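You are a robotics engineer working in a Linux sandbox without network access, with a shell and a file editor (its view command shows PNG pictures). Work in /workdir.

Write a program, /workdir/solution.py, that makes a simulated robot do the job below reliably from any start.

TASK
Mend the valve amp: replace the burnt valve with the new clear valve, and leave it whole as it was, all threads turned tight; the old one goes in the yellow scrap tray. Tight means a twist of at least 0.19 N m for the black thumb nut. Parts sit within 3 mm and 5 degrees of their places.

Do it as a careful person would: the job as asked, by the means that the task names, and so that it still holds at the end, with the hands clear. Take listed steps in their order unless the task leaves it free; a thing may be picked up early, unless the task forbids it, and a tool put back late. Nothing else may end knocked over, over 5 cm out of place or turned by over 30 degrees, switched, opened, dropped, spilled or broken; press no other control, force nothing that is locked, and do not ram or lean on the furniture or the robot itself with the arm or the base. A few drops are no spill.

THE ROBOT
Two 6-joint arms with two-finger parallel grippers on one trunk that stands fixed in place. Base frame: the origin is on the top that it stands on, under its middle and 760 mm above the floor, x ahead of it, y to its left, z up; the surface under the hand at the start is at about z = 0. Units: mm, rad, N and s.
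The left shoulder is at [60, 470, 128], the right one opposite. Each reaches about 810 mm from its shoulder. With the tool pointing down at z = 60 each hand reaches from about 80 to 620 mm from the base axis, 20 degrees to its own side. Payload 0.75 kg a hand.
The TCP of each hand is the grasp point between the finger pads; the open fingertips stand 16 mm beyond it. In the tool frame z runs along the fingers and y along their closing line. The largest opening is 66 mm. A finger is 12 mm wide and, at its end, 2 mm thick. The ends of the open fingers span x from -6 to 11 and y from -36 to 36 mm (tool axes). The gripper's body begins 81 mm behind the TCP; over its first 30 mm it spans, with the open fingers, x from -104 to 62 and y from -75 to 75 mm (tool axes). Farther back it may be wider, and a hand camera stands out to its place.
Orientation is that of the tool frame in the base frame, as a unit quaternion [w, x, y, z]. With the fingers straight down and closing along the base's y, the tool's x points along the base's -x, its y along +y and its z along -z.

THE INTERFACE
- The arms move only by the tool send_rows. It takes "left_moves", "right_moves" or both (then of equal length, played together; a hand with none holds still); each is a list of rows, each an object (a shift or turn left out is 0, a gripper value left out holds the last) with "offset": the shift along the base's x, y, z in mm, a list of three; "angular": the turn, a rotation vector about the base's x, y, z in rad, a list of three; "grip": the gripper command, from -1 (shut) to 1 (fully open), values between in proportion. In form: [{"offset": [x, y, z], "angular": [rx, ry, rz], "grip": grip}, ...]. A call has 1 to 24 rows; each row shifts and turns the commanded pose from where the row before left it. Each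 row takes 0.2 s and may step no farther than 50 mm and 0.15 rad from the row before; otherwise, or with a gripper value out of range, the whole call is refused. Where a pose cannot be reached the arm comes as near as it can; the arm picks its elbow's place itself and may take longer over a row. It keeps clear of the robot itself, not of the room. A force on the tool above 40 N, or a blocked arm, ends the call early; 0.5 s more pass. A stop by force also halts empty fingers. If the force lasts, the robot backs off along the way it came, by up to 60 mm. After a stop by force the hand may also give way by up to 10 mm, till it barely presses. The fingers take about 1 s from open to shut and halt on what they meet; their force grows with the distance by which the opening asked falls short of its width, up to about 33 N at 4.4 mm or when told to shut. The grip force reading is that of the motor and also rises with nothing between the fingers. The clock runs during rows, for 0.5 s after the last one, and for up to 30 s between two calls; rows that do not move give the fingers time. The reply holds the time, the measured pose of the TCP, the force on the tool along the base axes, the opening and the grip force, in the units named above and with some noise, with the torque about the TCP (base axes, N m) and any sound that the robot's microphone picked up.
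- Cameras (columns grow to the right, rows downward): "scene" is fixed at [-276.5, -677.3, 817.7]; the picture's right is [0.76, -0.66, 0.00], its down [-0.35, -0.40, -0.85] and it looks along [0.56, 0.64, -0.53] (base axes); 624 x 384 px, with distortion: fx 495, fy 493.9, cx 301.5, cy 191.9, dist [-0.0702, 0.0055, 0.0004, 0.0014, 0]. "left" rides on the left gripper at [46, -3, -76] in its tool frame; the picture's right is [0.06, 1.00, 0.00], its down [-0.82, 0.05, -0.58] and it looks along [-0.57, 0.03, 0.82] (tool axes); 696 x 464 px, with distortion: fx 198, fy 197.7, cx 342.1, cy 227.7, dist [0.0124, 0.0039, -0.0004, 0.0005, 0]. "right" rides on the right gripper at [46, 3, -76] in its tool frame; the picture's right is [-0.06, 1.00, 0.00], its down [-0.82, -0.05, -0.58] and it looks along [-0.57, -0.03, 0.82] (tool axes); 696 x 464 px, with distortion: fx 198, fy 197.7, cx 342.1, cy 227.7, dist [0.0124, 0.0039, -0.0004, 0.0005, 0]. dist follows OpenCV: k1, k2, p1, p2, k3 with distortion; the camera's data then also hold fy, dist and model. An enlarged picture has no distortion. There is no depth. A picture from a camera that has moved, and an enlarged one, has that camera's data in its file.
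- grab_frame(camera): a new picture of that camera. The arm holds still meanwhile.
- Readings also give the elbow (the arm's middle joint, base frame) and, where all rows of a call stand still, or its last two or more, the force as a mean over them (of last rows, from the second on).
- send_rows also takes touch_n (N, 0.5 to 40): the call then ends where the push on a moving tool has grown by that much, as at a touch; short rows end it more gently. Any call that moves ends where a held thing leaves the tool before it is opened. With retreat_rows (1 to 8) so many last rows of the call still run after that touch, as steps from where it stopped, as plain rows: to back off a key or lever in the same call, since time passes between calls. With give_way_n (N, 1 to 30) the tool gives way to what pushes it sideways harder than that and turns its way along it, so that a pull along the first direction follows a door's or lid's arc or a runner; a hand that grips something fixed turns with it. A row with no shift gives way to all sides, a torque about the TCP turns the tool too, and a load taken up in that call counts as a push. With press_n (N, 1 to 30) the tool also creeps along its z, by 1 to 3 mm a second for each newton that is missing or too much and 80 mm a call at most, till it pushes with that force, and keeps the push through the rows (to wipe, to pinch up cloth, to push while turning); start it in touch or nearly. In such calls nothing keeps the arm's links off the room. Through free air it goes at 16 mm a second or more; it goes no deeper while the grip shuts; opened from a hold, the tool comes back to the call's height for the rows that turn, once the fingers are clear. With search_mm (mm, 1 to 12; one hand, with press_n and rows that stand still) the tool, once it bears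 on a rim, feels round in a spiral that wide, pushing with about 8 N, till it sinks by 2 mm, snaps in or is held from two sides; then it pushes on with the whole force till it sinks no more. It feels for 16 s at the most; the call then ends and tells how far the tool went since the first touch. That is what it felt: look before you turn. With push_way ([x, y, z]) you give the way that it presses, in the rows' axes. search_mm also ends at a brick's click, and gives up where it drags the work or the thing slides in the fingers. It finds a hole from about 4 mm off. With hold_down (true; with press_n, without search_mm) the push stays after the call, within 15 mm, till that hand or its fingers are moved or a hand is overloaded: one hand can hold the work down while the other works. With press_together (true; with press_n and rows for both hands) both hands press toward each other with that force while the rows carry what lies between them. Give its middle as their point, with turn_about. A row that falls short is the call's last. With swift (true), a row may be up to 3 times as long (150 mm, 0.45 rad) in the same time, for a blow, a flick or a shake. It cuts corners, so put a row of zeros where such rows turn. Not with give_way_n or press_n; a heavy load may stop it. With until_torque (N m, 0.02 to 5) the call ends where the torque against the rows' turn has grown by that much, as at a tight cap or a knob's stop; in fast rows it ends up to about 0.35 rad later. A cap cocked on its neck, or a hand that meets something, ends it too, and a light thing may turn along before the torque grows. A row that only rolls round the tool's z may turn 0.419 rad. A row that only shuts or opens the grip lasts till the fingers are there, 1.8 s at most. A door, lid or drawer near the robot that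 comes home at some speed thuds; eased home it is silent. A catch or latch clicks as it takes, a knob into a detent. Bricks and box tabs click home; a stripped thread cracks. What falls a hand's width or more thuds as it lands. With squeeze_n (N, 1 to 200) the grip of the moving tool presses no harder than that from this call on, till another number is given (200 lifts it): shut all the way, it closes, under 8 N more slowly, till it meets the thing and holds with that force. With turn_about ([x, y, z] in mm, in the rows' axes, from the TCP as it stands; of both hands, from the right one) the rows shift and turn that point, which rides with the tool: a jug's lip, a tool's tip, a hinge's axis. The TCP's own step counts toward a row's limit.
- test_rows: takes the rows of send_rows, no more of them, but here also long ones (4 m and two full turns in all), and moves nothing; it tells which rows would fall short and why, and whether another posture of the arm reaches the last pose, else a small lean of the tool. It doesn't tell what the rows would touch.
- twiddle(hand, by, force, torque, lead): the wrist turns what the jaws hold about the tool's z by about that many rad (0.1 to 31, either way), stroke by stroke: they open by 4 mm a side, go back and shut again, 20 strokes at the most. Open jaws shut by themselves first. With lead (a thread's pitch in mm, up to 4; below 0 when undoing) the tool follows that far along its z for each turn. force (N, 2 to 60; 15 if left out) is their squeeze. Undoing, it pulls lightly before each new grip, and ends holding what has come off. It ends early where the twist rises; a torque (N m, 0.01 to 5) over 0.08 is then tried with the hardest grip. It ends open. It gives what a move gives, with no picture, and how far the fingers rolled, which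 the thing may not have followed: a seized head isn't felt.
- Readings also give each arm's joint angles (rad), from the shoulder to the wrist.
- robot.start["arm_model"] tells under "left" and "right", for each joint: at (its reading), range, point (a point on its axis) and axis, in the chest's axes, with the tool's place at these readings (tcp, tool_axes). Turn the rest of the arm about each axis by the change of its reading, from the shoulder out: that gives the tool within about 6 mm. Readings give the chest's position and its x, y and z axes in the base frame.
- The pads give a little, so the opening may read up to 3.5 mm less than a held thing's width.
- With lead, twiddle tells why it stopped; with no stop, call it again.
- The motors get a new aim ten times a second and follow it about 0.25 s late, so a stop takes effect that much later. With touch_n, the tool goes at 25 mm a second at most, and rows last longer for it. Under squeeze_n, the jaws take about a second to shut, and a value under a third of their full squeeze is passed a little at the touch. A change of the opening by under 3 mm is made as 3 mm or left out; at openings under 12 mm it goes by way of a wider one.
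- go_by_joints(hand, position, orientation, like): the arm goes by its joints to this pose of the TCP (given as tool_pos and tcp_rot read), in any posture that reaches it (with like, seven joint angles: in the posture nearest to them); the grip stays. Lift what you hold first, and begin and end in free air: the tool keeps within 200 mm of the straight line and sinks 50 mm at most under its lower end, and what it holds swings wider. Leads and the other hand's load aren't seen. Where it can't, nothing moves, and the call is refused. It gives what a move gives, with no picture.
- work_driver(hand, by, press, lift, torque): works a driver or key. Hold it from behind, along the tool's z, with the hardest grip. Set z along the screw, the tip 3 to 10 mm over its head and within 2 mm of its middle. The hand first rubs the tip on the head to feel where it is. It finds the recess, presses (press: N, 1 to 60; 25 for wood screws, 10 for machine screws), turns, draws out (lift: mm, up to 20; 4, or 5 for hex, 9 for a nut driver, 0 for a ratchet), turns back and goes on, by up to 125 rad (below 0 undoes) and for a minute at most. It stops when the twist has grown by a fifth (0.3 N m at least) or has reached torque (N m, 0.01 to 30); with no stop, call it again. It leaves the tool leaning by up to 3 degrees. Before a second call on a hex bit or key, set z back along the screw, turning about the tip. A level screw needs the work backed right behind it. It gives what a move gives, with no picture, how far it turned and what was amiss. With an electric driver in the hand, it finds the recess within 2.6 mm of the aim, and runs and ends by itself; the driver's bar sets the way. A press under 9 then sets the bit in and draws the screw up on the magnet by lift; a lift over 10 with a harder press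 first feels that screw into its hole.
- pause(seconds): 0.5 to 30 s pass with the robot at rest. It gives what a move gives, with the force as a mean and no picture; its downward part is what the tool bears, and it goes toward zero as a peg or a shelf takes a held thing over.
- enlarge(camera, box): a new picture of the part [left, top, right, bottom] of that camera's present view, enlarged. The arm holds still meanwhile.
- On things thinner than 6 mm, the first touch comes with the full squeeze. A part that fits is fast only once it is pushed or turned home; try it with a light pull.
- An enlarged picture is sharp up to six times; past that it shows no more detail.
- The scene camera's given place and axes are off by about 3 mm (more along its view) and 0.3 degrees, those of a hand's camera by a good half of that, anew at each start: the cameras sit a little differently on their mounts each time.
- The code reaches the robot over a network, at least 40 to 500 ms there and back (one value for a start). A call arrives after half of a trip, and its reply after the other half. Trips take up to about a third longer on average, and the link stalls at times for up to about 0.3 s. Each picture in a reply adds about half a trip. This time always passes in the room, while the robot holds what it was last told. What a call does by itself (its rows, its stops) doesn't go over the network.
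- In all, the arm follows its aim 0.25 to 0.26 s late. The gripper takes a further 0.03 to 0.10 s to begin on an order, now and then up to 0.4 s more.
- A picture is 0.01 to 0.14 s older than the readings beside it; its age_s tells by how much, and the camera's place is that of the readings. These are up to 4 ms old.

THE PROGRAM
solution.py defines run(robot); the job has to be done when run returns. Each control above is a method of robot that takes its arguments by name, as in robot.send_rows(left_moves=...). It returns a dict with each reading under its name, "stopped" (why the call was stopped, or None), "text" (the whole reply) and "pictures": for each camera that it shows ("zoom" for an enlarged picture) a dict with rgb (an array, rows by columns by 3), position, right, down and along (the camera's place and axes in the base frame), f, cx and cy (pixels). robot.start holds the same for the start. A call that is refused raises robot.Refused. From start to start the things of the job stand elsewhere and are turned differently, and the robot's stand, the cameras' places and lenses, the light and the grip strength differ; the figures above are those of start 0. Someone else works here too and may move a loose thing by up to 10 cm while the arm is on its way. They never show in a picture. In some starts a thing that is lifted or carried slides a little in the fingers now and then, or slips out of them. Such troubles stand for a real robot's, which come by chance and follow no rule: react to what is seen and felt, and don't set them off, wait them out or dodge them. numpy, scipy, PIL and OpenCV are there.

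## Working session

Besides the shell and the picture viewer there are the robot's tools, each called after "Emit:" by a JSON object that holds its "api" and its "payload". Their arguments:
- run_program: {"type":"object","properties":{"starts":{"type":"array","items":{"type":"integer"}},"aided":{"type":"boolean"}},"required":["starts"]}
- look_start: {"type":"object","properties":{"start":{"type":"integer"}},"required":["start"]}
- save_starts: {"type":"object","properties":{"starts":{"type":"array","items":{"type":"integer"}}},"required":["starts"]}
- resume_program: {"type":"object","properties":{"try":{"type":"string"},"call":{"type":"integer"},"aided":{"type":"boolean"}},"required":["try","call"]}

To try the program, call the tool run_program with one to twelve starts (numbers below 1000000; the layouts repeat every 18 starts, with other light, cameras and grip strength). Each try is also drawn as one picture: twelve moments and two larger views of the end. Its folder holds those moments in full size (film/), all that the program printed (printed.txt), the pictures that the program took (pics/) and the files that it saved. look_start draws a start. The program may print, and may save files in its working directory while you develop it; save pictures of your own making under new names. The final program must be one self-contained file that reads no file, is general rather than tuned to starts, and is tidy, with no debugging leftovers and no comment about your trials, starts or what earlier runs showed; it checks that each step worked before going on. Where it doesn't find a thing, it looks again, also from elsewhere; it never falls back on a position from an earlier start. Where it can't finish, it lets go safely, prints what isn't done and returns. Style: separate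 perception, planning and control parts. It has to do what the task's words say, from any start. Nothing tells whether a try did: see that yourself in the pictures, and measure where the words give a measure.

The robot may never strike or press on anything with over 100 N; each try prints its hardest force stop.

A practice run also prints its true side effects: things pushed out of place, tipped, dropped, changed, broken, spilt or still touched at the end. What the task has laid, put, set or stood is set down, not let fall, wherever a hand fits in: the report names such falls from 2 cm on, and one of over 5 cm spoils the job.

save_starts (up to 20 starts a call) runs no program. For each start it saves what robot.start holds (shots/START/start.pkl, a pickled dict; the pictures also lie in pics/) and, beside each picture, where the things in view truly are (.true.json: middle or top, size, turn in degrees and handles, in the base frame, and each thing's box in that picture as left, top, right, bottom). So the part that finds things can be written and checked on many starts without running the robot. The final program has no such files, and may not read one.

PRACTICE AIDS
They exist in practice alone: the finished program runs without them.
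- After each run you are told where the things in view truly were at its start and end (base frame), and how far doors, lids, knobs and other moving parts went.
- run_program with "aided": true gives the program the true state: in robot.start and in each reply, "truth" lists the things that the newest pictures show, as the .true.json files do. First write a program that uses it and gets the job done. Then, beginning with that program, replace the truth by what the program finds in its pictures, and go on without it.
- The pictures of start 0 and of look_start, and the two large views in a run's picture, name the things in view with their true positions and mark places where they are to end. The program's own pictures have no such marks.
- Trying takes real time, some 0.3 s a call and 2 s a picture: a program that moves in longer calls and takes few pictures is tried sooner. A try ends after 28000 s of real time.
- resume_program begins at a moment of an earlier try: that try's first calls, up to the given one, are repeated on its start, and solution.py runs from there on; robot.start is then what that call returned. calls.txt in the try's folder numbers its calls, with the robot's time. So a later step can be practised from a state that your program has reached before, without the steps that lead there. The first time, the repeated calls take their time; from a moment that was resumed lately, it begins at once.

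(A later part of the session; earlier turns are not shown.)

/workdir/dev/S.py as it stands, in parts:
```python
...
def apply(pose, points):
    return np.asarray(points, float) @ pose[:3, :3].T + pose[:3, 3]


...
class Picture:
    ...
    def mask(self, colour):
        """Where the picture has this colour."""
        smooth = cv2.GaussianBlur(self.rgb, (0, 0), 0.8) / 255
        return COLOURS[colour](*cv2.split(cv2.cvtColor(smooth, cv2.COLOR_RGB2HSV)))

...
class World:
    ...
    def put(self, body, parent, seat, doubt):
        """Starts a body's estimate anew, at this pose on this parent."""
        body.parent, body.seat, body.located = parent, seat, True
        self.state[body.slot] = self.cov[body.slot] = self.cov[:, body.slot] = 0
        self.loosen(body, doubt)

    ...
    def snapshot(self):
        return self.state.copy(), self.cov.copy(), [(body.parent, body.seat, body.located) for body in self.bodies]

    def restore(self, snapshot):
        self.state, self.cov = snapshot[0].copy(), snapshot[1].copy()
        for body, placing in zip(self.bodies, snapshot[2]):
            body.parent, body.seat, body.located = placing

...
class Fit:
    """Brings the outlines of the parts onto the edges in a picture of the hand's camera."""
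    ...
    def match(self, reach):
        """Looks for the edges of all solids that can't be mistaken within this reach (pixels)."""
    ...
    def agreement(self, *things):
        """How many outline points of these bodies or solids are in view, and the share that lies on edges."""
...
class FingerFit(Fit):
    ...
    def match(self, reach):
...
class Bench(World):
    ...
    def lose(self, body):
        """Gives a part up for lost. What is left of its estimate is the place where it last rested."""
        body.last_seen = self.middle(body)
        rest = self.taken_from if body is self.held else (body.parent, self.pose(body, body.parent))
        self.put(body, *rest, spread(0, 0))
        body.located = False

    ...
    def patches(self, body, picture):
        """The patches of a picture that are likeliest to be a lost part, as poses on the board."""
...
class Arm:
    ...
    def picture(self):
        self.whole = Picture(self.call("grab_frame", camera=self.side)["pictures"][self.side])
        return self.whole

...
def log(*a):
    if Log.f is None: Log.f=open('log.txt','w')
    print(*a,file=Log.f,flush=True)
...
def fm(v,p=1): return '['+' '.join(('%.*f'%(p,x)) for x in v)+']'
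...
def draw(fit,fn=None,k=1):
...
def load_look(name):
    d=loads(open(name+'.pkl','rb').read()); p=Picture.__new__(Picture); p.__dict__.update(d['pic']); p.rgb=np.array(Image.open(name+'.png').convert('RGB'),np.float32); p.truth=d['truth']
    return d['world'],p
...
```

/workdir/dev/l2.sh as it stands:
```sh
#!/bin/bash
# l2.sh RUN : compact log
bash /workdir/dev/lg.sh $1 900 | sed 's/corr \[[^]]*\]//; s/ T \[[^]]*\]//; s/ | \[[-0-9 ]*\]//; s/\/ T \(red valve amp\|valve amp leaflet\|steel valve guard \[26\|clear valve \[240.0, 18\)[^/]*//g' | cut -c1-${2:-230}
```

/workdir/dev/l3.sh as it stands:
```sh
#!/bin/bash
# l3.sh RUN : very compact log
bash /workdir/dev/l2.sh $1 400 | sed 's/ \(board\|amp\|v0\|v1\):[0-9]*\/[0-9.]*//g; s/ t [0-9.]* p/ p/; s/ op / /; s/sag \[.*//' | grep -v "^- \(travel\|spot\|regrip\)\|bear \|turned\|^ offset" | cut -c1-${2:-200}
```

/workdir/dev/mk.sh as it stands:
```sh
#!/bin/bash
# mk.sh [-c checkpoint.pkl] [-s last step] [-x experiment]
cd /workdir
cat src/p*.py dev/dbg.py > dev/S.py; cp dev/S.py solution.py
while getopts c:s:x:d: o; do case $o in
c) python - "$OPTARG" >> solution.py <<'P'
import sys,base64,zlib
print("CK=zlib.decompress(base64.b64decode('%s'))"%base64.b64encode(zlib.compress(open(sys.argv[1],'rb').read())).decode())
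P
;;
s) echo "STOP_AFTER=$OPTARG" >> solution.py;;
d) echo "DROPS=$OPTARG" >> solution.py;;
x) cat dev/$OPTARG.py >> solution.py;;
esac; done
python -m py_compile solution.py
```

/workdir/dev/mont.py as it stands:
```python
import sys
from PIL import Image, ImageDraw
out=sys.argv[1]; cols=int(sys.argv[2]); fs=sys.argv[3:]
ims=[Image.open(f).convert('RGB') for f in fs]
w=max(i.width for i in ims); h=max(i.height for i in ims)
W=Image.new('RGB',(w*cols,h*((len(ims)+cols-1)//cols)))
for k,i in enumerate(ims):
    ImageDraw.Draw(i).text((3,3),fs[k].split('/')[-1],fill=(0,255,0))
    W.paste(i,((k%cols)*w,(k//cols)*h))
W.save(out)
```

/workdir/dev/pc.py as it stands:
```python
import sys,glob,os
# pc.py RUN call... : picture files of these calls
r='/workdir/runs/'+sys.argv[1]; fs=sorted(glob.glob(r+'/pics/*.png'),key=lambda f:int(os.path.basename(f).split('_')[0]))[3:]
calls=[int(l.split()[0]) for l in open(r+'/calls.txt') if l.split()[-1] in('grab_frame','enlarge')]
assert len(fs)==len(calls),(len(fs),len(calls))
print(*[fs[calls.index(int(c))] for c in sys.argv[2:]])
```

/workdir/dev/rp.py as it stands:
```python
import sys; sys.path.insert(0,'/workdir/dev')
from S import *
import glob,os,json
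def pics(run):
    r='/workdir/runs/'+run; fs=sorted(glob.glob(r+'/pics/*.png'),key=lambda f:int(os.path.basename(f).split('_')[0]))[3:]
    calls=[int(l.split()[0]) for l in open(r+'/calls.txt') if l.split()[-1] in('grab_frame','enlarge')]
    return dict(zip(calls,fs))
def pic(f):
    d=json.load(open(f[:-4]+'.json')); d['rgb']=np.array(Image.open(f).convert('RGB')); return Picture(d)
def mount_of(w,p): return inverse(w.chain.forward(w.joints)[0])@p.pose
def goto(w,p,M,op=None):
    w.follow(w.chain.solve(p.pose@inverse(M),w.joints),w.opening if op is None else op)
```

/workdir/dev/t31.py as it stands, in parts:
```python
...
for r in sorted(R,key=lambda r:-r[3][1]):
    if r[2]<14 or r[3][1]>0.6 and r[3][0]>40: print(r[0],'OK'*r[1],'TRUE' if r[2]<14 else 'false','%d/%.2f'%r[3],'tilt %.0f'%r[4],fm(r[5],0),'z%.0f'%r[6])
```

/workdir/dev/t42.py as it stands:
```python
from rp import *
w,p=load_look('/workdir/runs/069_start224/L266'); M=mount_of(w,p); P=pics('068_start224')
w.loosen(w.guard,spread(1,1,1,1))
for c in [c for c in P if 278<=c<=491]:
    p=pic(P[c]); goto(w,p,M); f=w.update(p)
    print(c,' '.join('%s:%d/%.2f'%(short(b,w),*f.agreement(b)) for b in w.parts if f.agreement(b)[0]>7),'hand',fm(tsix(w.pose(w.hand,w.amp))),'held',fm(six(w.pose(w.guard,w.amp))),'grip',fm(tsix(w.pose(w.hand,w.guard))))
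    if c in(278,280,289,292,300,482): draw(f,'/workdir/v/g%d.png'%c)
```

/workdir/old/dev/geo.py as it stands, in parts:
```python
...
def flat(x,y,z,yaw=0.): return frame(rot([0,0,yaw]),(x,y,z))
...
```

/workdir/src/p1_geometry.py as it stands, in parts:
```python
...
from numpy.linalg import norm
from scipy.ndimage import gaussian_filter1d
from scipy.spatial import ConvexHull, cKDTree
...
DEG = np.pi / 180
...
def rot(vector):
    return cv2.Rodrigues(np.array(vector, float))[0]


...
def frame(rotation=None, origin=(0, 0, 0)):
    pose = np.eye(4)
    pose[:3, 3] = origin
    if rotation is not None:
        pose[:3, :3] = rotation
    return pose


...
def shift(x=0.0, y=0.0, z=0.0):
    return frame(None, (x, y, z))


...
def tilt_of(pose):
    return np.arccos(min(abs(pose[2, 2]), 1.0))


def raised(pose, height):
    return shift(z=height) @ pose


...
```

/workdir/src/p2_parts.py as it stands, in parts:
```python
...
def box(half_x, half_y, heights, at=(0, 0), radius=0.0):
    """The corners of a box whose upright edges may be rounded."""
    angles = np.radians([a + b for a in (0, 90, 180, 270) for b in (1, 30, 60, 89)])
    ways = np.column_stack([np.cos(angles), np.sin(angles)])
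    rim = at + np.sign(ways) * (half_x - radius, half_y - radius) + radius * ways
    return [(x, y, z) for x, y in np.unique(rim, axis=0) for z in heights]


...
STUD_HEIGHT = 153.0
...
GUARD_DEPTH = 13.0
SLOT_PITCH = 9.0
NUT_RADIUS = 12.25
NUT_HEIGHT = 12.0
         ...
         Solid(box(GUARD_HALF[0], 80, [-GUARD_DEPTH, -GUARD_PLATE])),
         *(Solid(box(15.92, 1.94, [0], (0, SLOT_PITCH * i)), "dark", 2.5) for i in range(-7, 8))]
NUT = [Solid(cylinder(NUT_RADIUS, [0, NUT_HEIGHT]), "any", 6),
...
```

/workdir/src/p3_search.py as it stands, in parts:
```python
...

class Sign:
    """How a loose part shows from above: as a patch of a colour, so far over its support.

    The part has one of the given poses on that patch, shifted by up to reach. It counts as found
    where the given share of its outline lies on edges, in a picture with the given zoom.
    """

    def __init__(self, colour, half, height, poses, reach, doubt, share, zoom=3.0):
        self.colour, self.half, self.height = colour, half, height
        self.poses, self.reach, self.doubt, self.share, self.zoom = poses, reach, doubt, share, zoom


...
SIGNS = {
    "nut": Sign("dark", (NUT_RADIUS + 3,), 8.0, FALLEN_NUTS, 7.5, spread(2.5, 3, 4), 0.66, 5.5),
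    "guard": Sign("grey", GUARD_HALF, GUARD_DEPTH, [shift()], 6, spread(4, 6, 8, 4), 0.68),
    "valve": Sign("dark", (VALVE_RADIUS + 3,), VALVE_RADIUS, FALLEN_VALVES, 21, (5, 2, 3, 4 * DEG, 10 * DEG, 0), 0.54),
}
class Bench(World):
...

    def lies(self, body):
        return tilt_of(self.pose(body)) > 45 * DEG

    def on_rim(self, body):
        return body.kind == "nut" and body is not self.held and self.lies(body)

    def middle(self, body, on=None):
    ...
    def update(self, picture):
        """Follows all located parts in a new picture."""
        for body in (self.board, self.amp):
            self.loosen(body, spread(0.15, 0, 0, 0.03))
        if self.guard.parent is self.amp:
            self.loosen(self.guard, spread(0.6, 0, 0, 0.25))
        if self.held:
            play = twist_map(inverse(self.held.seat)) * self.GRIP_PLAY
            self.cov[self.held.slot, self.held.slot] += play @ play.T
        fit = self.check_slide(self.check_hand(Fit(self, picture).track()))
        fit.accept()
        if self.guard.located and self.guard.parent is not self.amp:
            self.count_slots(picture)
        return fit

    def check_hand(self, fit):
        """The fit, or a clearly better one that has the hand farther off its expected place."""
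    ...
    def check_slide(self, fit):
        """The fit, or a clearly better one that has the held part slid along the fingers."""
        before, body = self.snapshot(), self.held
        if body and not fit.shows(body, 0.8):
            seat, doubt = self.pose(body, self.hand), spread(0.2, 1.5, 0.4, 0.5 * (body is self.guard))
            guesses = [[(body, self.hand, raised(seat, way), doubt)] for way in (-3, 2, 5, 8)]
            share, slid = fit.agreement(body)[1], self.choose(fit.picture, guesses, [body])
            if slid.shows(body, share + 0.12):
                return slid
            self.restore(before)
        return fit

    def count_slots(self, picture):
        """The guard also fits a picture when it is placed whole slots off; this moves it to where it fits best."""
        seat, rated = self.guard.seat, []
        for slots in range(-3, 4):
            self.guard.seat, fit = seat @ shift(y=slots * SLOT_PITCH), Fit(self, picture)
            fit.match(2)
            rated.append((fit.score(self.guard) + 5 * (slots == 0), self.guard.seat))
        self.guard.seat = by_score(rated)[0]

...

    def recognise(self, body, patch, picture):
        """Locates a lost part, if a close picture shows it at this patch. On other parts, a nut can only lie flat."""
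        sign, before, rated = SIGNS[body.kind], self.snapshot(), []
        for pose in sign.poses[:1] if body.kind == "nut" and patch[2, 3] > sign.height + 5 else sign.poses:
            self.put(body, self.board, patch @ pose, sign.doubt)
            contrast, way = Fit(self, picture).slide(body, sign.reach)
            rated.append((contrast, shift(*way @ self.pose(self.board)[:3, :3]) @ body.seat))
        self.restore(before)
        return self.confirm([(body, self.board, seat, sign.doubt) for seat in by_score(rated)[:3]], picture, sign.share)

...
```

View /workdir/v/a.png

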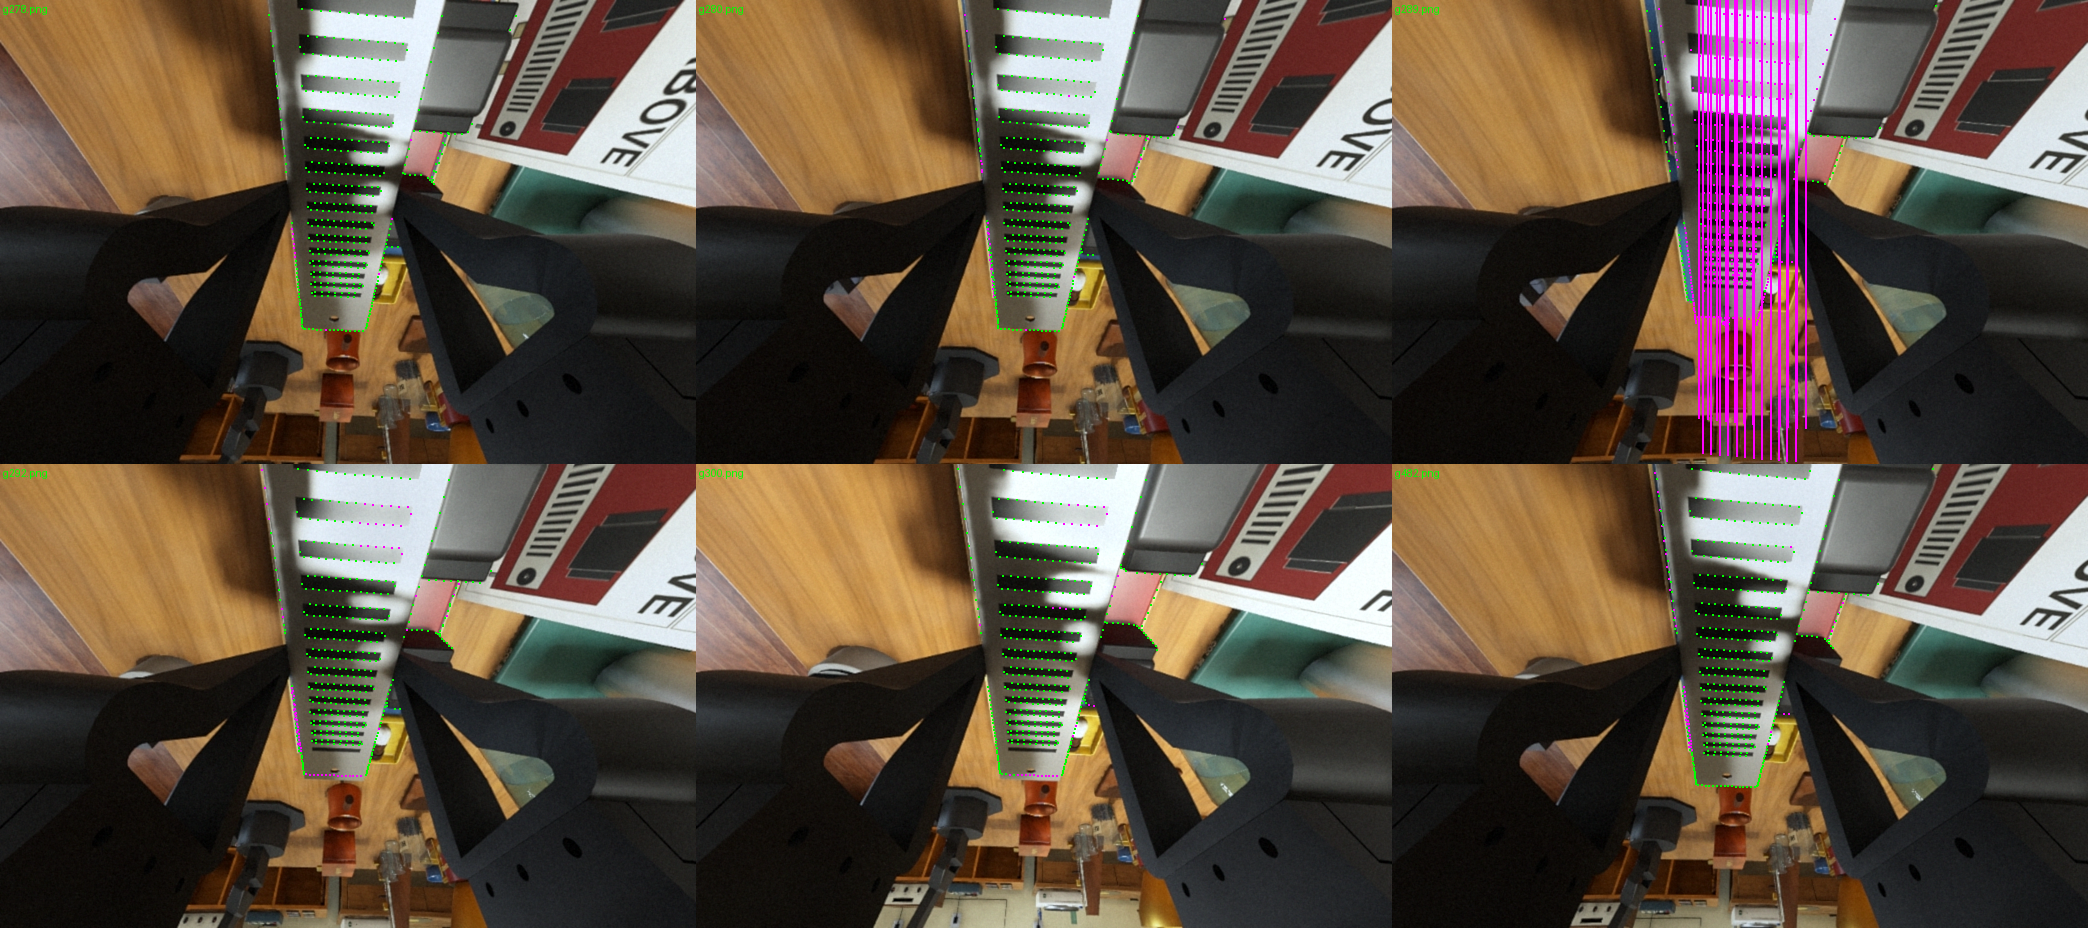

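```bash
cd /workdir && python dev/mont.py v/a.png 3 $(python dev/pc.py 068_start223 159 262 271 413 414 423)
```

```text
(no output)
```

View /workdir/v/a.png

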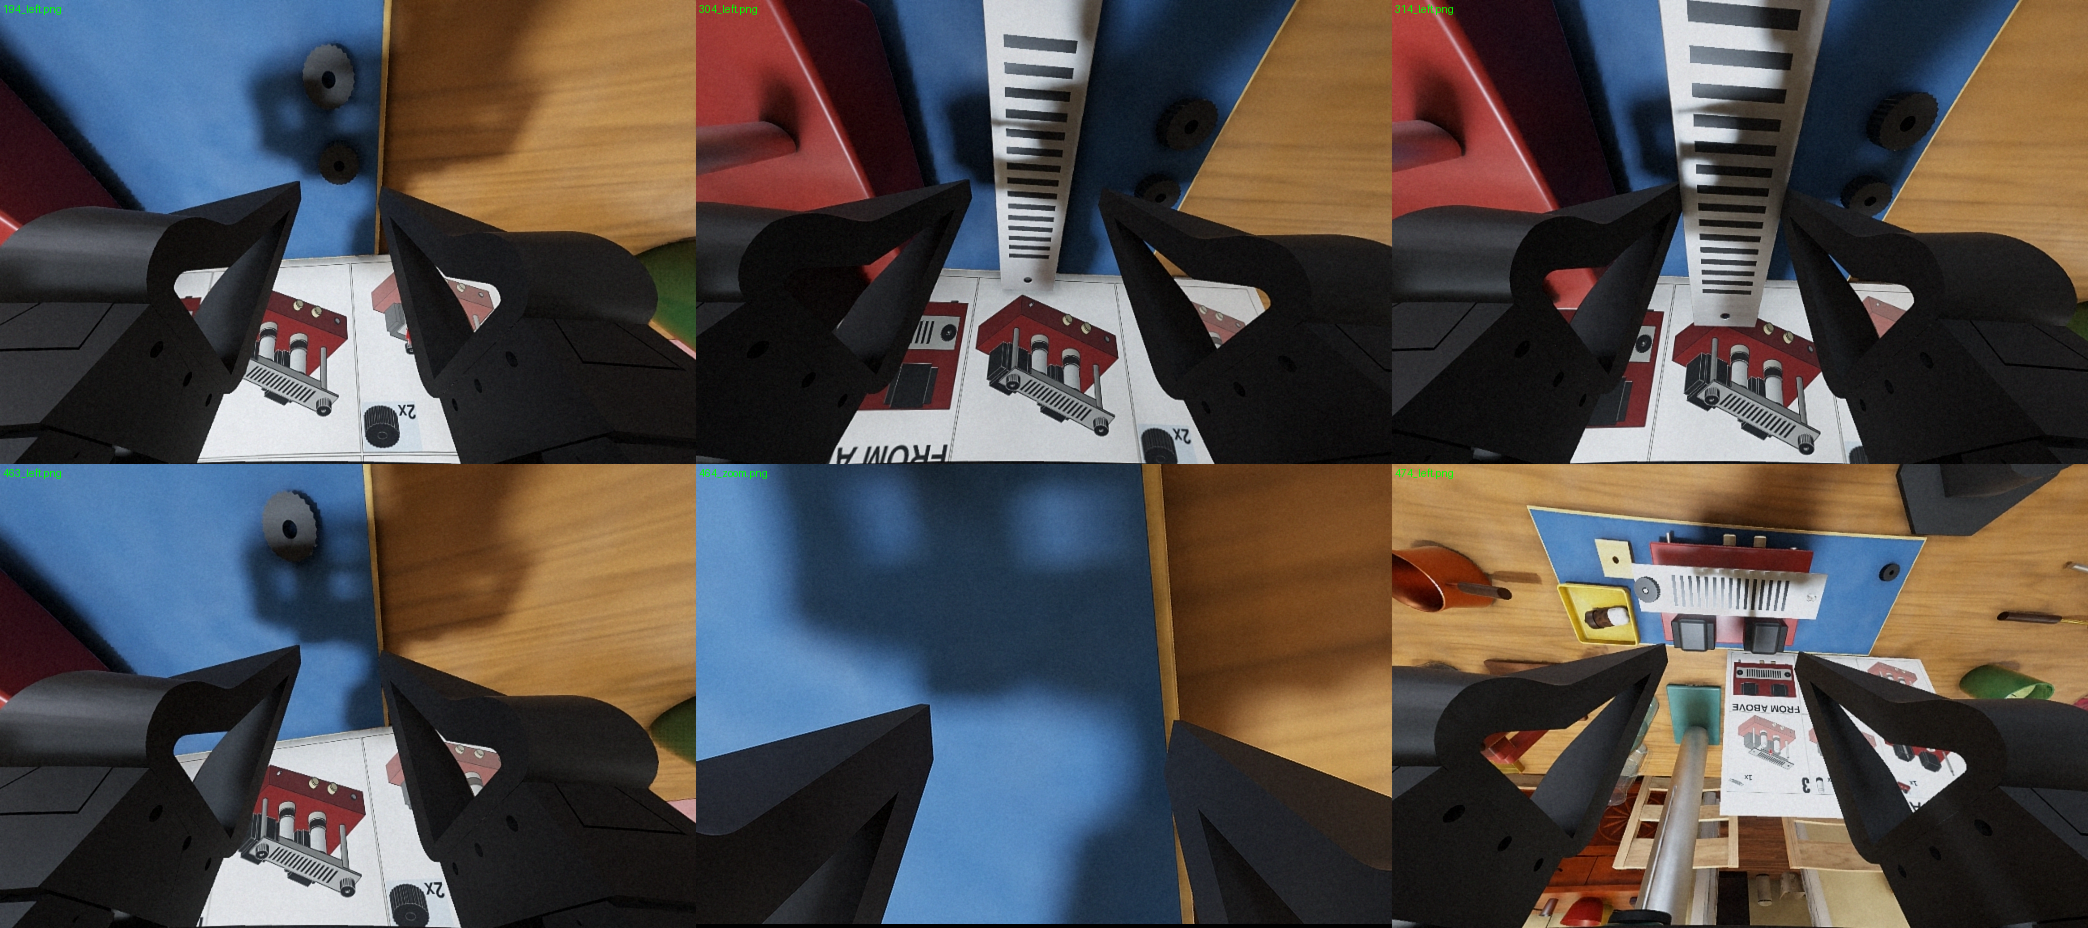

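```bash
cd /workdir && bash dev/l3.sh 069_start223 250 | awk '/STEP 6/,/STEP 7/' | grep -v settled | sed 's/J6 [-0-9.]* //' | head -64
cat > solution.py <<'E'
def run(robot):
    print(robot.start['text'][:900])
    r=robot.grab_frame(camera='left')
    print([t for t in r['truth'] if 'guard' in t['name']])
E
```

```text
== STEP 6 plug in the new valve call 215
- reach
#216 2r [0.4 4.5 74.9] 0.00 p [302.5 -89.2 206.8] F [2.0 -5.1 0.8] 45.9 0.1
#217 3r [0.0 0.0 0.0] 0.93 p [302.8 -88.0 206.7] F [0.2 1.0 -3.0] 45.9 0.0
#218 10r [-83.9 56.2 -82.8] -0.16 p [221.4 -28.1 128.6] F [1.8 -8.9 1.2] 45.9 0.1
#219 1r [0.0 0.0 0.0] 0.00 g46 p [221.4 -28.2 128.4] F [3.1 -7.8 0.9] 45.9 0.0
#220 look new:58/0.60 | hand [-45.1 -183.5 116.3 0.3 0.2 -60.1] 
#221 look new:205/0.78 | hand [-45.2 -183.5 116.4 0.4 0.3 -60.1] 
#222 2r [0.5 -1.8 -18.3] 0.01 p [221.8 -29.7 116.6] F [2.6 -5.9 0.6] 45.9 0.1
#223 7r [1.6 -0.0 -46.8] 0.01 p [223.0 -30.6 79.8] F [-0.2 -1.2 2.1] 45.9 0.1
#224 look new:110/0.65 | hand [-43.5 -185.9 67.5 -0.3 -0.1 -59.7] 
#225 2r [-0.3 -0.6 3.1] -0.00 p [222.2 -28.6 77.8] F [-1.3 6.9 -0.9] 45.9 0.0
#226 2r [0.4 -2.6 7.6] -0.00 p [221.6 -30.4 79.2] F [-1.9 3.8 -1.1] 45.9 0.1
#227 2r [0.5 1.1 1.4] -0.00 p [221.7 -30.6 80.2] F [0.7 -2.1 -0.4] 45.9 0.0
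#228 2r [-0.1 0.6 -8.0] -0.00 p [222.1 -30.7 80.1] F [0.9 -2.3 0.6] 45.9 0.0
#229 2r [-0.6 0.2 -0.5] 0.00 p [221.0 -28.9 78.3] F [-1.5 5.4 -0.5] 45.9 0.0
#230 1r [0.0 0.0 0.0] 0.00 g0 squeeze_n=200 p [221.1 -29.0 77.5] F [0.8 -0.4 3.7] 27.4 33.5
- lift
#231 5r [0.4 -2.0 31.9] -0.00 p [221.7 -30.4 93.5] F [-0.4 0.2 -3.0] 27.4 33.3
#232 2r [0.2 -0.1 21.1] -0.01 p [222.1 -31.3 115.6] F [0.3 -0.6 -3.2] 27.4 32.6
#233 look new:69/0.78 | hand [-44.5 -186.6 103.4 0.3 0.3 -60.0]  | held [-43.6 -188.0 52.0 -0.8 -0.5 -0.1] grip [-0.4 0.7 51.4 1.1 0.8 -59.9] / T clear valve [221.0, -38.0, 92.0] -90.0 1
- insert
#234 15r [17.9 153.7 26.0] 0.01 p [241.0 119.1 163.9] F [0.3 -1.0 0.7] 27.4 32.9
#235 look new:71/0.82 | hand [-23.8 -34.8 151.5 0.9 0.7 -59.7]  | held [-23.7 -35.0 99.1 0.3 0.2 0.2] grip [-0.3 0.5 52.3 0.6 0.5 -59.9] / T clear valve [241.0, 114.0, 138.0] -93.0 1
#236 look new:225/0.84 | hand [-24.1 -34.7 151.4 1.0 0.7 -59.7]  | held [-24.0 -34.7 98.9 0.7 0.5 0.2] grip [-0.6 0.7 52.5 0.2 0.3 -59.9] / T clear valve [241.0, 114.0, 138.0] -93.0 1
#237 4r [-3.3 -1.7 -19.0] 0.00 p [238.3 118.8 145.3] F [0.5 -0.8 1.3] 27.4 32.7
#238 look new:69/0.86 | hand [-26.7 -35.2 132.9 0.3 0.5 -60.0]  | held [-26.3 -35.8 80.1 0.1 0.2 -0.1] grip [-0.5 0.7 52.7 0.2 0.3 -59.9] / T clear valve [239.0, 114.0, 119.0] -93.0 1
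#239 look new:226/0.89 | hand [-26.8 -35.1 132.9 0.3 0.5 -60.0]  | held [-26.4 -35.8 80.1 0.3 0.3 -0.1] grip [-0.7 0.9 52.8 0.0 0.2 -59.9] / T clear valve [239.0, 114.0, 119.0] -93.0 1
#240 2r [2.3 1.7 8.9] 0.01 p [239.5 119.3 144.9] F [2.6 -4.6 0.3] 27.4 32.8
#241 2r [-0.5 -3.2 -7.8] -0.01 p [238.6 119.5 145.0] F [-1.0 1.4 0.0] 27.4 33.2
#242 2r [0.8 -0.2 -0.9] -0.00 p [238.5 119.5 142.0] F [-2.5 4.0 -0.9] 27.4 33.6
#243 2r [0.1 0.1 3.9] 0.01 p [239.2 118.0 142.1] F [0.5 -1.1 0.0] 27.4 32.7
#244 2r [-0.4 1.1 0.1] 0.00 p [239.5 119.8 141.9] F [0.2 0.2 -2.3] 27.4 33.1
#245 2r [-0.2 -1.3 -0.1] -0.00 p [238.4 119.2 141.8] F [-0.3 0.4 -1.2] 27.4 33.2
#246 6r [-0.4 0.3 -12.8] 0.00 p [239.6 118.3 136.7] F [-0.9 1.7 3.1] 27.4 32.9
#247 look new:70/0.83 | hand [-25.4 -35.7 124.5 -0.0 0.0 -59.9]  | held [-24.7 -36.2 71.7 0.3 0.0 -0.0] grip [-0.6 0.8 52.8 -0.3 -0.0 -59.9] / T clear valve [240.0, 113.0, 111.0] -93.0 1
#256 look new:71/0.72 | hand [-25.4 -35.2 116.0 -0.2 0.1 -60.0]  | held [-24.8 -36.0 63.1 -0.0 0.1 -0.1] grip [-0.7 0.9 52.9 -0.2 0.1 -59.9] / T clear valve [240.0, 114.0, 103.0] -93.0 0
- release
#258 1r [0.0 0.0 0.0] 0.00 g46 p [239.4 119.0 127.9] F [-1.1 1.8 -1.4] 46.2 0.0
#259 8r [-0.6 0.6 64.7] -0.00 p [239.4 117.9 186.1] F [-0.2 -0.3 -2.2] 46.2 0.0
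#260 look new:57/0.70 | hand [-25.4 -35.8 174.2 -0.2 0.2 -59.9] 
#261 look new:190/0.92 | hand [-25.7 -35.7 174.2 -0.2 0.2 -59.9] 
== STEP 7 gather what has fallen call 261
```

Emit:
{"api": "resume_program", "payload": {"try": "068_start231", "call": 179, "aided": true}}

```text
start 231: the program ran to its end; ended at 261 s after 1 calls; force stops 0; side effects: none; picture: runs/072_start231/film.png
truly, at the start (base frame, mm): red valve amp middle [258.0, 150.0, 88.0], turned -90.0 degrees; steel valve guard middle [240.0, 150.0, 146.0], turned -90.0 degrees; clear valve middle [240.0, 186.0, 103.0], turned -90.0 degrees; clear valve middle [220.0, -35.0, 54.0], turned -90.0 degrees; black thumb nut middle [240.0, 242.0, 158.0], turned -90.0 degrees; black thumb nut middle [240.0, 58.0, 158.0], turned -90.0 degrees; burnt valve middle [240.0, 114.0, 103.0], turned -90.0 degrees; amp scrap top [309.0, -82.0, 15.0], turned -90.0 degrees; music box lid middle [268.0, -630.0, 80.0], turned to -0.0 degrees (shut 0.0, open 100.0); valve amp leaflet middle [464.0, 356.0, 133.0], turned -90.0 degrees; coffee mill crank middle [490.0, -383.0, 101.0], turned to 0.0 degrees (shut 0.0, open 360.0); coffee bean jar middle [470.0, -470.0, 50.0], turned -90.0 degrees; music box crank middle [280.0, -657.0, 40.0], turned to 0.0 degrees (shut 0.0, open 360.0); music box middle [270.0, -630.0, 38.0], turned -90.0 degrees; coffee pot middle [270.0, -263.0, 45.0], turned 90.0 degrees; tea glass middle [450.0, -620.0, 43.0], turned 90.0 degrees
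truly, at the end (base frame, mm): red valve amp middle [258.0, 150.0, 88.0], turned -90.0 degrees; steel valve guard middle [249.0, 232.0, 143.0], turned -18.0 degrees; clear valve middle [240.0, 186.0, 103.0], turned -90.0 degrees; clear valve middle [220.0, -35.0, 54.0], turned -90.0 degrees; black thumb nut middle [279.0, 421.0, 17.0], turned -93.0 degrees; black thumb nut middle [239.0, 418.0, 17.0], turned -84.0 degrees; burnt valve middle [240.0, 114.0, 103.0], turned -90.0 degrees; amp scrap top [309.0, -82.0, 15.0], turned -90.0 degrees; valve amp leaflet middle [464.0, 356.0, 133.0], turned -90.0 degrees; repair work board middle [265.0, 150.0, 13.0], turned -90.0 degrees; music box lid middle [268.0, -630.0, 80.0], turned to -0.0 degrees (shut 0.0, open 100.0); coffee mill crank middle [490.0, -383.0, 101.0], turned to 0.0 degrees (shut 0.0, open 360.0); coffee bean jar middle [470.0, -470.0, 50.0], turned -90.0 degrees; music box crank middle [280.0, -657.0, 40.0], turned to 0.0 degrees (shut 0.0, open 360.0); music box middle [270.0, -630.0, 38.0], turned -90.0 degrees; coffee pot middle [270.0, -263.0, 45.0], turned 90.0 degrees
truly, parts that move: music box lid turns from 0 (shut) to 100 (open) degrees: -0 at the start, -0 to -0 on the way, -0 at the end; coffee mill crank turns from 0 (shut) to 360 (open) degrees: 0 at the start, 0 to 0 on the way, 0 at the end; music box crank turns from 0 (shut) to 360 (open) degrees: 0 at the start, 0 to 0 on the way, 0 at the end; soda stand head slides from 0 (shut) to 150 (open) mm: 0 at the start, 0 to 0 on the way, 0 at the end; soda siphon stand gas button slides from 0 (shut) to 6 (open) mm: -0 at the start, -0 to -0 on the way, -0 at the end
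t: 260.6
left_tool_pos: [256.8, 283.2, 212.3]
left_tcp_rot: [0.016, 0.019, 1.0, -0.019]
left_wrist_force: [0.1, 0.0, -0.5]
left_torque: [-0.02, -0.03, -0.01]
left_opening: 1.6
left_grip_force: 0.1
left_joint angles: [0.756, -0.319, 0.0, 1.957, 0.005, 1.457, 0.714]
left_elbow: [32.8, 495.9, 432.0]
right_tool_pos: [299.9, -470.6, 323.9]
right_tcp_rot: [-0.009, -0.002, 1.0, 0.0]
right_wrist_force: [-1.3, -0.4, -0.8]
right_torque: [0.02, -0.05, -0.01]
right_opening: 66.0
right_grip_force: 0.1
right_joint angles: [-0.002, -0.333, 0.0, 1.59, 0.0, 1.904, -0.005]
right_elbow: [18.0, -470.0, 431.0]
left joints allow a turn about the tool's z of: [3.665, -2.269]
chest position: [0.0, -0.2, 128.3]
chest axes: [[1.0, 0.0, 0.0], [0.0, 1.0, 0.0], [0.0, 0.0, 1.0]]
stopped in row 6 (left hand): the held thing left the tool; the commanded pose is now the measured one
[{'name': 'steel valve guard', 'centre': [249.0, 232.0, 143.0], 'size': [212.0, 48.0, 13.0], 'yaw': -18.0, 'tilt': 75, 'foot_top_z': [102.0, 183.0]}]
```

```bash
cd /workdir && cat dev/ed.py; python - <<'E'
import re
def sub(f,a,b):
    s=open(f).read(); assert s.count(a)==1,(f,a,s.count(a)); open(f,'w').write(s.replace(a,b))
f='src/p3_search.py'
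sub(f,'''class Sign:
''','''def find_bars(picture):
    """The pixels of the two ends of each slim dark patch, once in either order."""
    labels = cv2.connectedComponents(picture.mask("dark").astype(np.uint8), connectivity=4)[1]
    bars = []
    for rows, columns in value_indices(labels, ignore_value=0).values():
        if len(rows) > 20:
            (across, along), axes = np.linalg.eigh(np.cov(columns, rows))
            if along > 4 * across and len(rows) > 9 * np.sqrt(abs(along * across)):
                ends = (columns.mean(), rows.mean()) + np.outer((-1, 1), np.sqrt(3 * along) * axes[:, 1])
                bars += [ends.ravel(), ends[::-1].ravel()]
    return np.reshape(bars, (-1, 4))


def find_grilles(picture):
    """The rows of five or more evenly spaced bars, each as the pixels of its bars' ends."""
    bars, rows, used = find_bars(picture), [], set()
    near = cKDTree(bars)
    for first in range(len(bars) if len(bars) >= 10 else 0):
        for second in near.query(bars[first], 3)[1][1:]:
            row = [first, second]
            while True:
                step = bars[row[-1]] - bars[row[-2]]
                miss, following = near.query(bars[row[-1]] + step)
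                if miss >= 0.35 * norm(step) or following in row:
                    break
                row.append(following)
            rows.append(np.array(row))
    for row in sorted(rows, key=len, reverse=True):
        if len(row) >= 5 and used.isdisjoint(row // 2):
            used.update(row // 2)
            yield bars[row].reshape(-1, 2)


def guard_poses(picture):
    """The poses, in the camera's frame, at which some of the guard's slots look like a row of bars in a picture."""
    lens = np.array([[picture.focal[0], 0, picture.centre[0]], [0, picture.focal[1], picture.centre[1]], [0, 0, 1]])
    for pixels in find_grilles(picture):
        count = len(pixels) // 2
        ends = np.array([(side * SLOT_HALF[0], slot * SLOT_PITCH, 0) for slot in range(count) for side in (-1, 1)])
        for turn, origin in zip(*cv2.solvePnPGeneric(ends, pixels, lens, picture.dist, flags=cv2.SOLVEPNP_IPPE)[1:3]):
            pose = picture.lens @ frame(rot(turn), origin.ravel())
            if pose[:3, 2] @ pose[:3, 3] > 0:
                pose = pose @ frame(rot((0, np.pi, 0)))
            yield from (pose @ shift(y=-slot * SLOT_PITCH) for slot in SLOTS if slot + count - 1 in SLOTS)


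class Sign:
''')
sub(f,'''    def lies(self, body):
        return tilt_of(self.pose(body)) > 45 * DEG
''','''    def lies(self, body):
        return body is not self.guard and tilt_of(self.pose(body)) > 45 * DEG

    def on_edge(self, body):
        return body is self.guard and abs(self.pose(body, self.hand if body is self.held else None)[2, 0]) > 0.6
''')
sub(f,'''            self.count_slots(picture)
        return fit
''','''            self.count_slots(picture)
            fit.match(2)
        return fit
''')
sub(f,'''        """The fit, or a clearly better one that has the held part slid along the fingers."""''',
'''        """The fit, or a clearly better one that has the held part slid along the fingers, or the guard tipped."""''')
sub(f,'''            guesses = [[(body, self.hand, raised(seat, way), doubt)] for way in (-3, 2, 5, 8)]
''','''            seats = [raised(seat, way) for way in (-3, 2, 5, 8)]
            seats += [seat @ frame(rot((angle * DEG, 0, 0))) for angle in (-9, -6, -3, 3, 6, 9) if body is self.guard]
            guesses = [[(body, self.hand, each, doubt)] for each in seats]
''')
sub(f,'''        seat, rated = self.guard.seat, []
        for slots in range(-3, 4):
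            self.guard.seat, fit = seat @ shift(y=slots * SLOT_PITCH), Fit(self, picture)
''','''        seat, along, rated = self.guard.seat, self.pose(self.guard, self.guard.parent)[:3, 1], []
        for slots in range(-3, 4):
            self.guard.seat, fit = shift(*slots * SLOT_PITCH * along) @ seat, Fit(self, picture)
''')
sub(f,'''    def recognise(self, body, patch, picture):
        """Locates a lost part, if a close picture shows it at this patch. On other parts, a nut can only lie flat."""
        sign, before, rated = SIGNS[body.kind], self.snapshot(), []
        for pose in sign.poses[:1] if body.kind == "nut" and patch[2, 3] > sign.height + 5 else sign.poses:
            self.put(body, self.board, patch @ pose, sign.doubt)
''','''    def likely_seats(self, body, patch, picture):
        """The poses on the board that a part may have at a patch. On other parts, a nut can only lie flat."""
        sign = SIGNS[body.kind]
        seats = [patch @ pose for pose in sign.poses]
        if body is self.guard:
            slotted = [self.pose(self.camera, self.board) @ pose for pose in guard_poses(picture)]
            return seats + [seat for seat in slotted if -30 < seat[2, 3] < STUD_HEIGHT + 40]
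        return seats[:1] if body.kind == "nut" and patch[2, 3] > sign.height + 5 else seats

    def recognise(self, body, patch, picture):
        """Locates a lost part, if a close picture shows it at this patch."""
        sign, before, rated = SIGNS[body.kind], self.snapshot(), []
        for seat in self.likely_seats(body, patch, picture):
            self.put(body, self.board, seat, sign.doubt)
''')
sub('src/p1_geometry.py','import gaussian_filter1d','import gaussian_filter1d, value_indices')
f='src/p2_parts.py'
sub(f,'SLOT_PITCH = 9.0\n','SLOTS = range(-7, 8)\nSLOT_HALF = (15.92, 1.94)\nSLOT_PITCH = 9.0\n')
sub(f,'box(15.92, 1.94, [0], (0, SLOT_PITCH * i)), "dark", 2.5) for i in range(-7, 8))','box(*SLOT_HALF, [0], (0, SLOT_PITCH * slot)), "dark", 2.5) for slot in SLOTS)')
E
python -c "import scipy,cv2; print(scipy.__version__,cv2.__version__)"; bash dev/mk.sh; cd dev; python t42.py | head -6
grep -l "TEST" ../runs/*/log.txt | while read f; do echo $f $(grep -B400 TEST $f | grep "== STEP" | tail -1 | cut -c1-30); done | grep -i "STEP [38] "
```

```text
def sub(f,a,b):
    f='/workdir/'+f; s=open(f).read(); assert s.count(a)==1,(f,a,s.count(a)); open(f,'w').write(s.replace(a,b))
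def between(f,a,b,new):
    f='/workdir/'+f; s=open(f).read(); i=s.index(a); j=s.index(b,i) if b else len(s); open(f,'w').write(s[:i]+new+s[j:])
1.16.1 4.12.0
278 amp:29/1.00 guard:429/0.97 hand [-25.1 -0.7 182.5 0.7 0.9 -89.4] held [-25.3 -0.2 176.5 0.3 0.8 0.5] grip [0.2 -0.4 6.0 0.3 0.2 -89.9]
280 board:28/0.36 amp:29/0.93 guard:429/0.97 hand [-25.9 -0.4 169.4 0.6 0.5 -89.5] held [-26.1 0.0 163.4 0.3 0.3 0.4] grip [0.2 -0.4 6.0 0.3 0.2 -89.8]
289 board:30/1.00 amp:40/0.65 guard:442/0.95 hand [-23.8 0.2 155.4 -0.5 -0.7 -90.2] held [-23.9 0.3 149.3 4.7 -0.9 -0.3] grip [0.2 0.4 6.0 -5.1 0.2 -89.9]
292 board:21/0.38 amp:31/1.00 guard:444/0.89 hand [-25.3 -8.4 168.2 -1.6 0.4 -89.9] held [-25.5 -8.5 162.1 3.8 0.3 -0.0] grip [0.2 0.5 6.1 -5.5 0.1 -89.9]
300 amp:40/0.95 guard:444/0.95 hand [-26.3 -8.9 162.8 -5.5 0.6 -89.7] held [-26.5 -9.5 156.7 -0.1 0.6 0.2] grip [0.1 0.5 6.1 -5.4 0.1 -89.9]
303 amp:33/0.97 guard:444/0.96 hand [-25.9 -7.7 167.7 -5.3 0.5 -89.8] held [-26.1 -8.2 161.6 0.0 0.4 0.1] grip [0.1 0.5 6.1 -5.4 0.1 -89.9]
../runs/054_start115/log.txt == STEP 8 put the guard back c
../runs/055_start115/log.txt == STEP 8 put the guard back c
```

```bash
cd /workdir && cat > dev/t43.py <<'E'
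from rp import *
import re
L=sorted(glob.glob('/workdir/runs/069_start231/L*.pkl')); 
ck=[int(re.findall(r'call (\d+)',l)[0]) for l in open('/workdir/runs/069_start231/log.txt') if l.startswith('== STEP 3')][0]
w,p=load_look('/workdir/runs/069_start231/L%03d'%(ck-1)); M=mount_of(w,p); P=pics('068_start231')
w.lose(w.guard); n=0
for c in [c for c in P if 184<=c<=280]:
    p=pic(P[c]); t=time.process_time()
    if 'zoom' not in P[c]:
        whole=p; goto(w,p,M,66); f=w.update(p); patches=w.patches(w.guard,p) 
        print(c,'whole',fm(w.pose(w.camera)[:3,3],0),[len(g)//2 for g in find_grilles(p)]); continue
    p.lens=frame(whole.pose[:3,:3].T@p.pose[:3,:3]); s=w.snapshot()
    r=w.recognise(w.guard,patches[0] if patches else shift(),p); f=Fit(w,p); f.match(2)
    print('   ',c,[len(g)//2 for g in find_grilles(p)],r,*((fm(apply(w.pose(w.guard),(0,0,-6.5))),'tilt %.0f'%(tilt_of(w.pose(w.guard))/DEG),'%d/%.2f'%f.agreement(w.guard)) if r else ()),'%.1fs'%(time.process_time()-t))
    if r and n<3: draw(f,'/workdir/v/g%d.png'%n); n+=1
    w.restore(s)
E
cd dev && python t43.py; cd .. ; python dev/mont.py v/a.png 3 v/g0.png v/g1.png v/g2.png
```

```text
184 whole [206 154 409] []
185 whole [206 154 409] []
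    186 [15] True [250.4 238.2 142.0] tilt 78 487/0.95 1.5s
    187 [] False 0.2s
    188 [8] True [250.5 238.1 142.7] tilt 78 262/0.97 1.7s
    189 [] False 0.4s
191 whole [218 295 368] []
    192 [] False 0.5s
    193 [15, 15] False 0.5s
    194 [15, 15] False 0.5s
    195 [] False 0.2s
    196 [] False 0.4s
198 whole [177 290 367] []
    199 [14] False 0.5s
    200 [15, 14] False 0.6s
    201 [] False 0.2s
    202 [] False 0.5s
204 whole [278 290 364] []
    205 [] False 0.4s
    206 [15, 14] False 0.6s
    207 [15, 14] False 0.4s
    208 [15] False 0.6s
    209 [] False 0.3s
211 whole [167 423 370] []
    212 [5] False 0.4s
    213 [] False 0.4s
    214 [] False 0.5s
    215 [15] False 0.4s
217 whole [275 426 363] []
    218 [5] False 0.5s
    219 [15] False 0.5s
    220 [] False 0.3s
    221 [15] False 0.5s
225 whole [79 284 367] []
    226 [9] False 0.5s
    227 [15, 9] False 0.6s
    228 [15, 12, 9] False 0.6s
    229 [] False 0.3s
    230 [] False 0.4s
232 whole [179 151 363] []
    233 [15] True [250.5 237.8 142.0] tilt 78 546/0.95 1.8s
    234 [] False 0.2s
    235 [7, 5] True [260.0 236.3 138.0] tilt 77 312/0.83 1.7s
    236 [] False 0.4s
238 whole [283 159 367] [11]
    239 [11] True [250.1 237.5 142.2] tilt 78 379/0.98 1.8s
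    240 [15, 12] False 0.5s
    241 [15, 12, 12] False 0.5s
    242 [11] True [250.5 237.9 144.0] tilt 75 403/0.94 1.7s
244 whole [67 421 368] []
    245 [] False 0.2s
    246 [15] False 0.4s
    247 [] False 0.2s
    248 [] False 0.3s
    249 [15] False 0.3s
251 whole [89 148 363] []
    252 [12, 5] True [252.4 238.7 139.6] tilt 77 459/0.86 1.7s
    253 [12, 8, 7, 6] True [253.4 239.3 138.2] tilt 77 385/0.88 1.5s
    254 [11] True [253.2 239.1 138.5] tilt 77 386/0.87 1.7s
    255 [6] True [252.5 238.9 139.9] tilt 77 304/0.86 1.5s
    256 [] False 0.2s
258 whole [161 18 361] [9]
    259 [10] True [224.6 245.2 146.6] tilt 79 205/0.97 1.7s
    260 [] False 0.2s
    261 [12] True [250.2 237.6 142.8] tilt 79 244/0.97 1.5s
    262 [] False 0.6s
    263 [10] True [250.1 237.5 143.2] tilt 79 274/0.99 1.6s
265 whole [195 16 351] [13]
    266 [10, 5] True [250.1 237.9 142.5] tilt 79 276/0.96 1.7s
    267 [15, 12, 6] True [250.2 238.3 142.0] tilt 79 170/0.95 1.8s
    268 [15, 12, 9] True [250.0 238.1 142.1] tilt 78 252/0.95 1.7s
    269 [] False 0.2s
271 whole [83 15 362] []
    272 [8, 7] False 0.4s
    273 [] False 0.3s
    274 [8] False 0.4s
    275 [] False 0.4s
    276 [] False 0.2s
280 whole [204 158 406] []
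```

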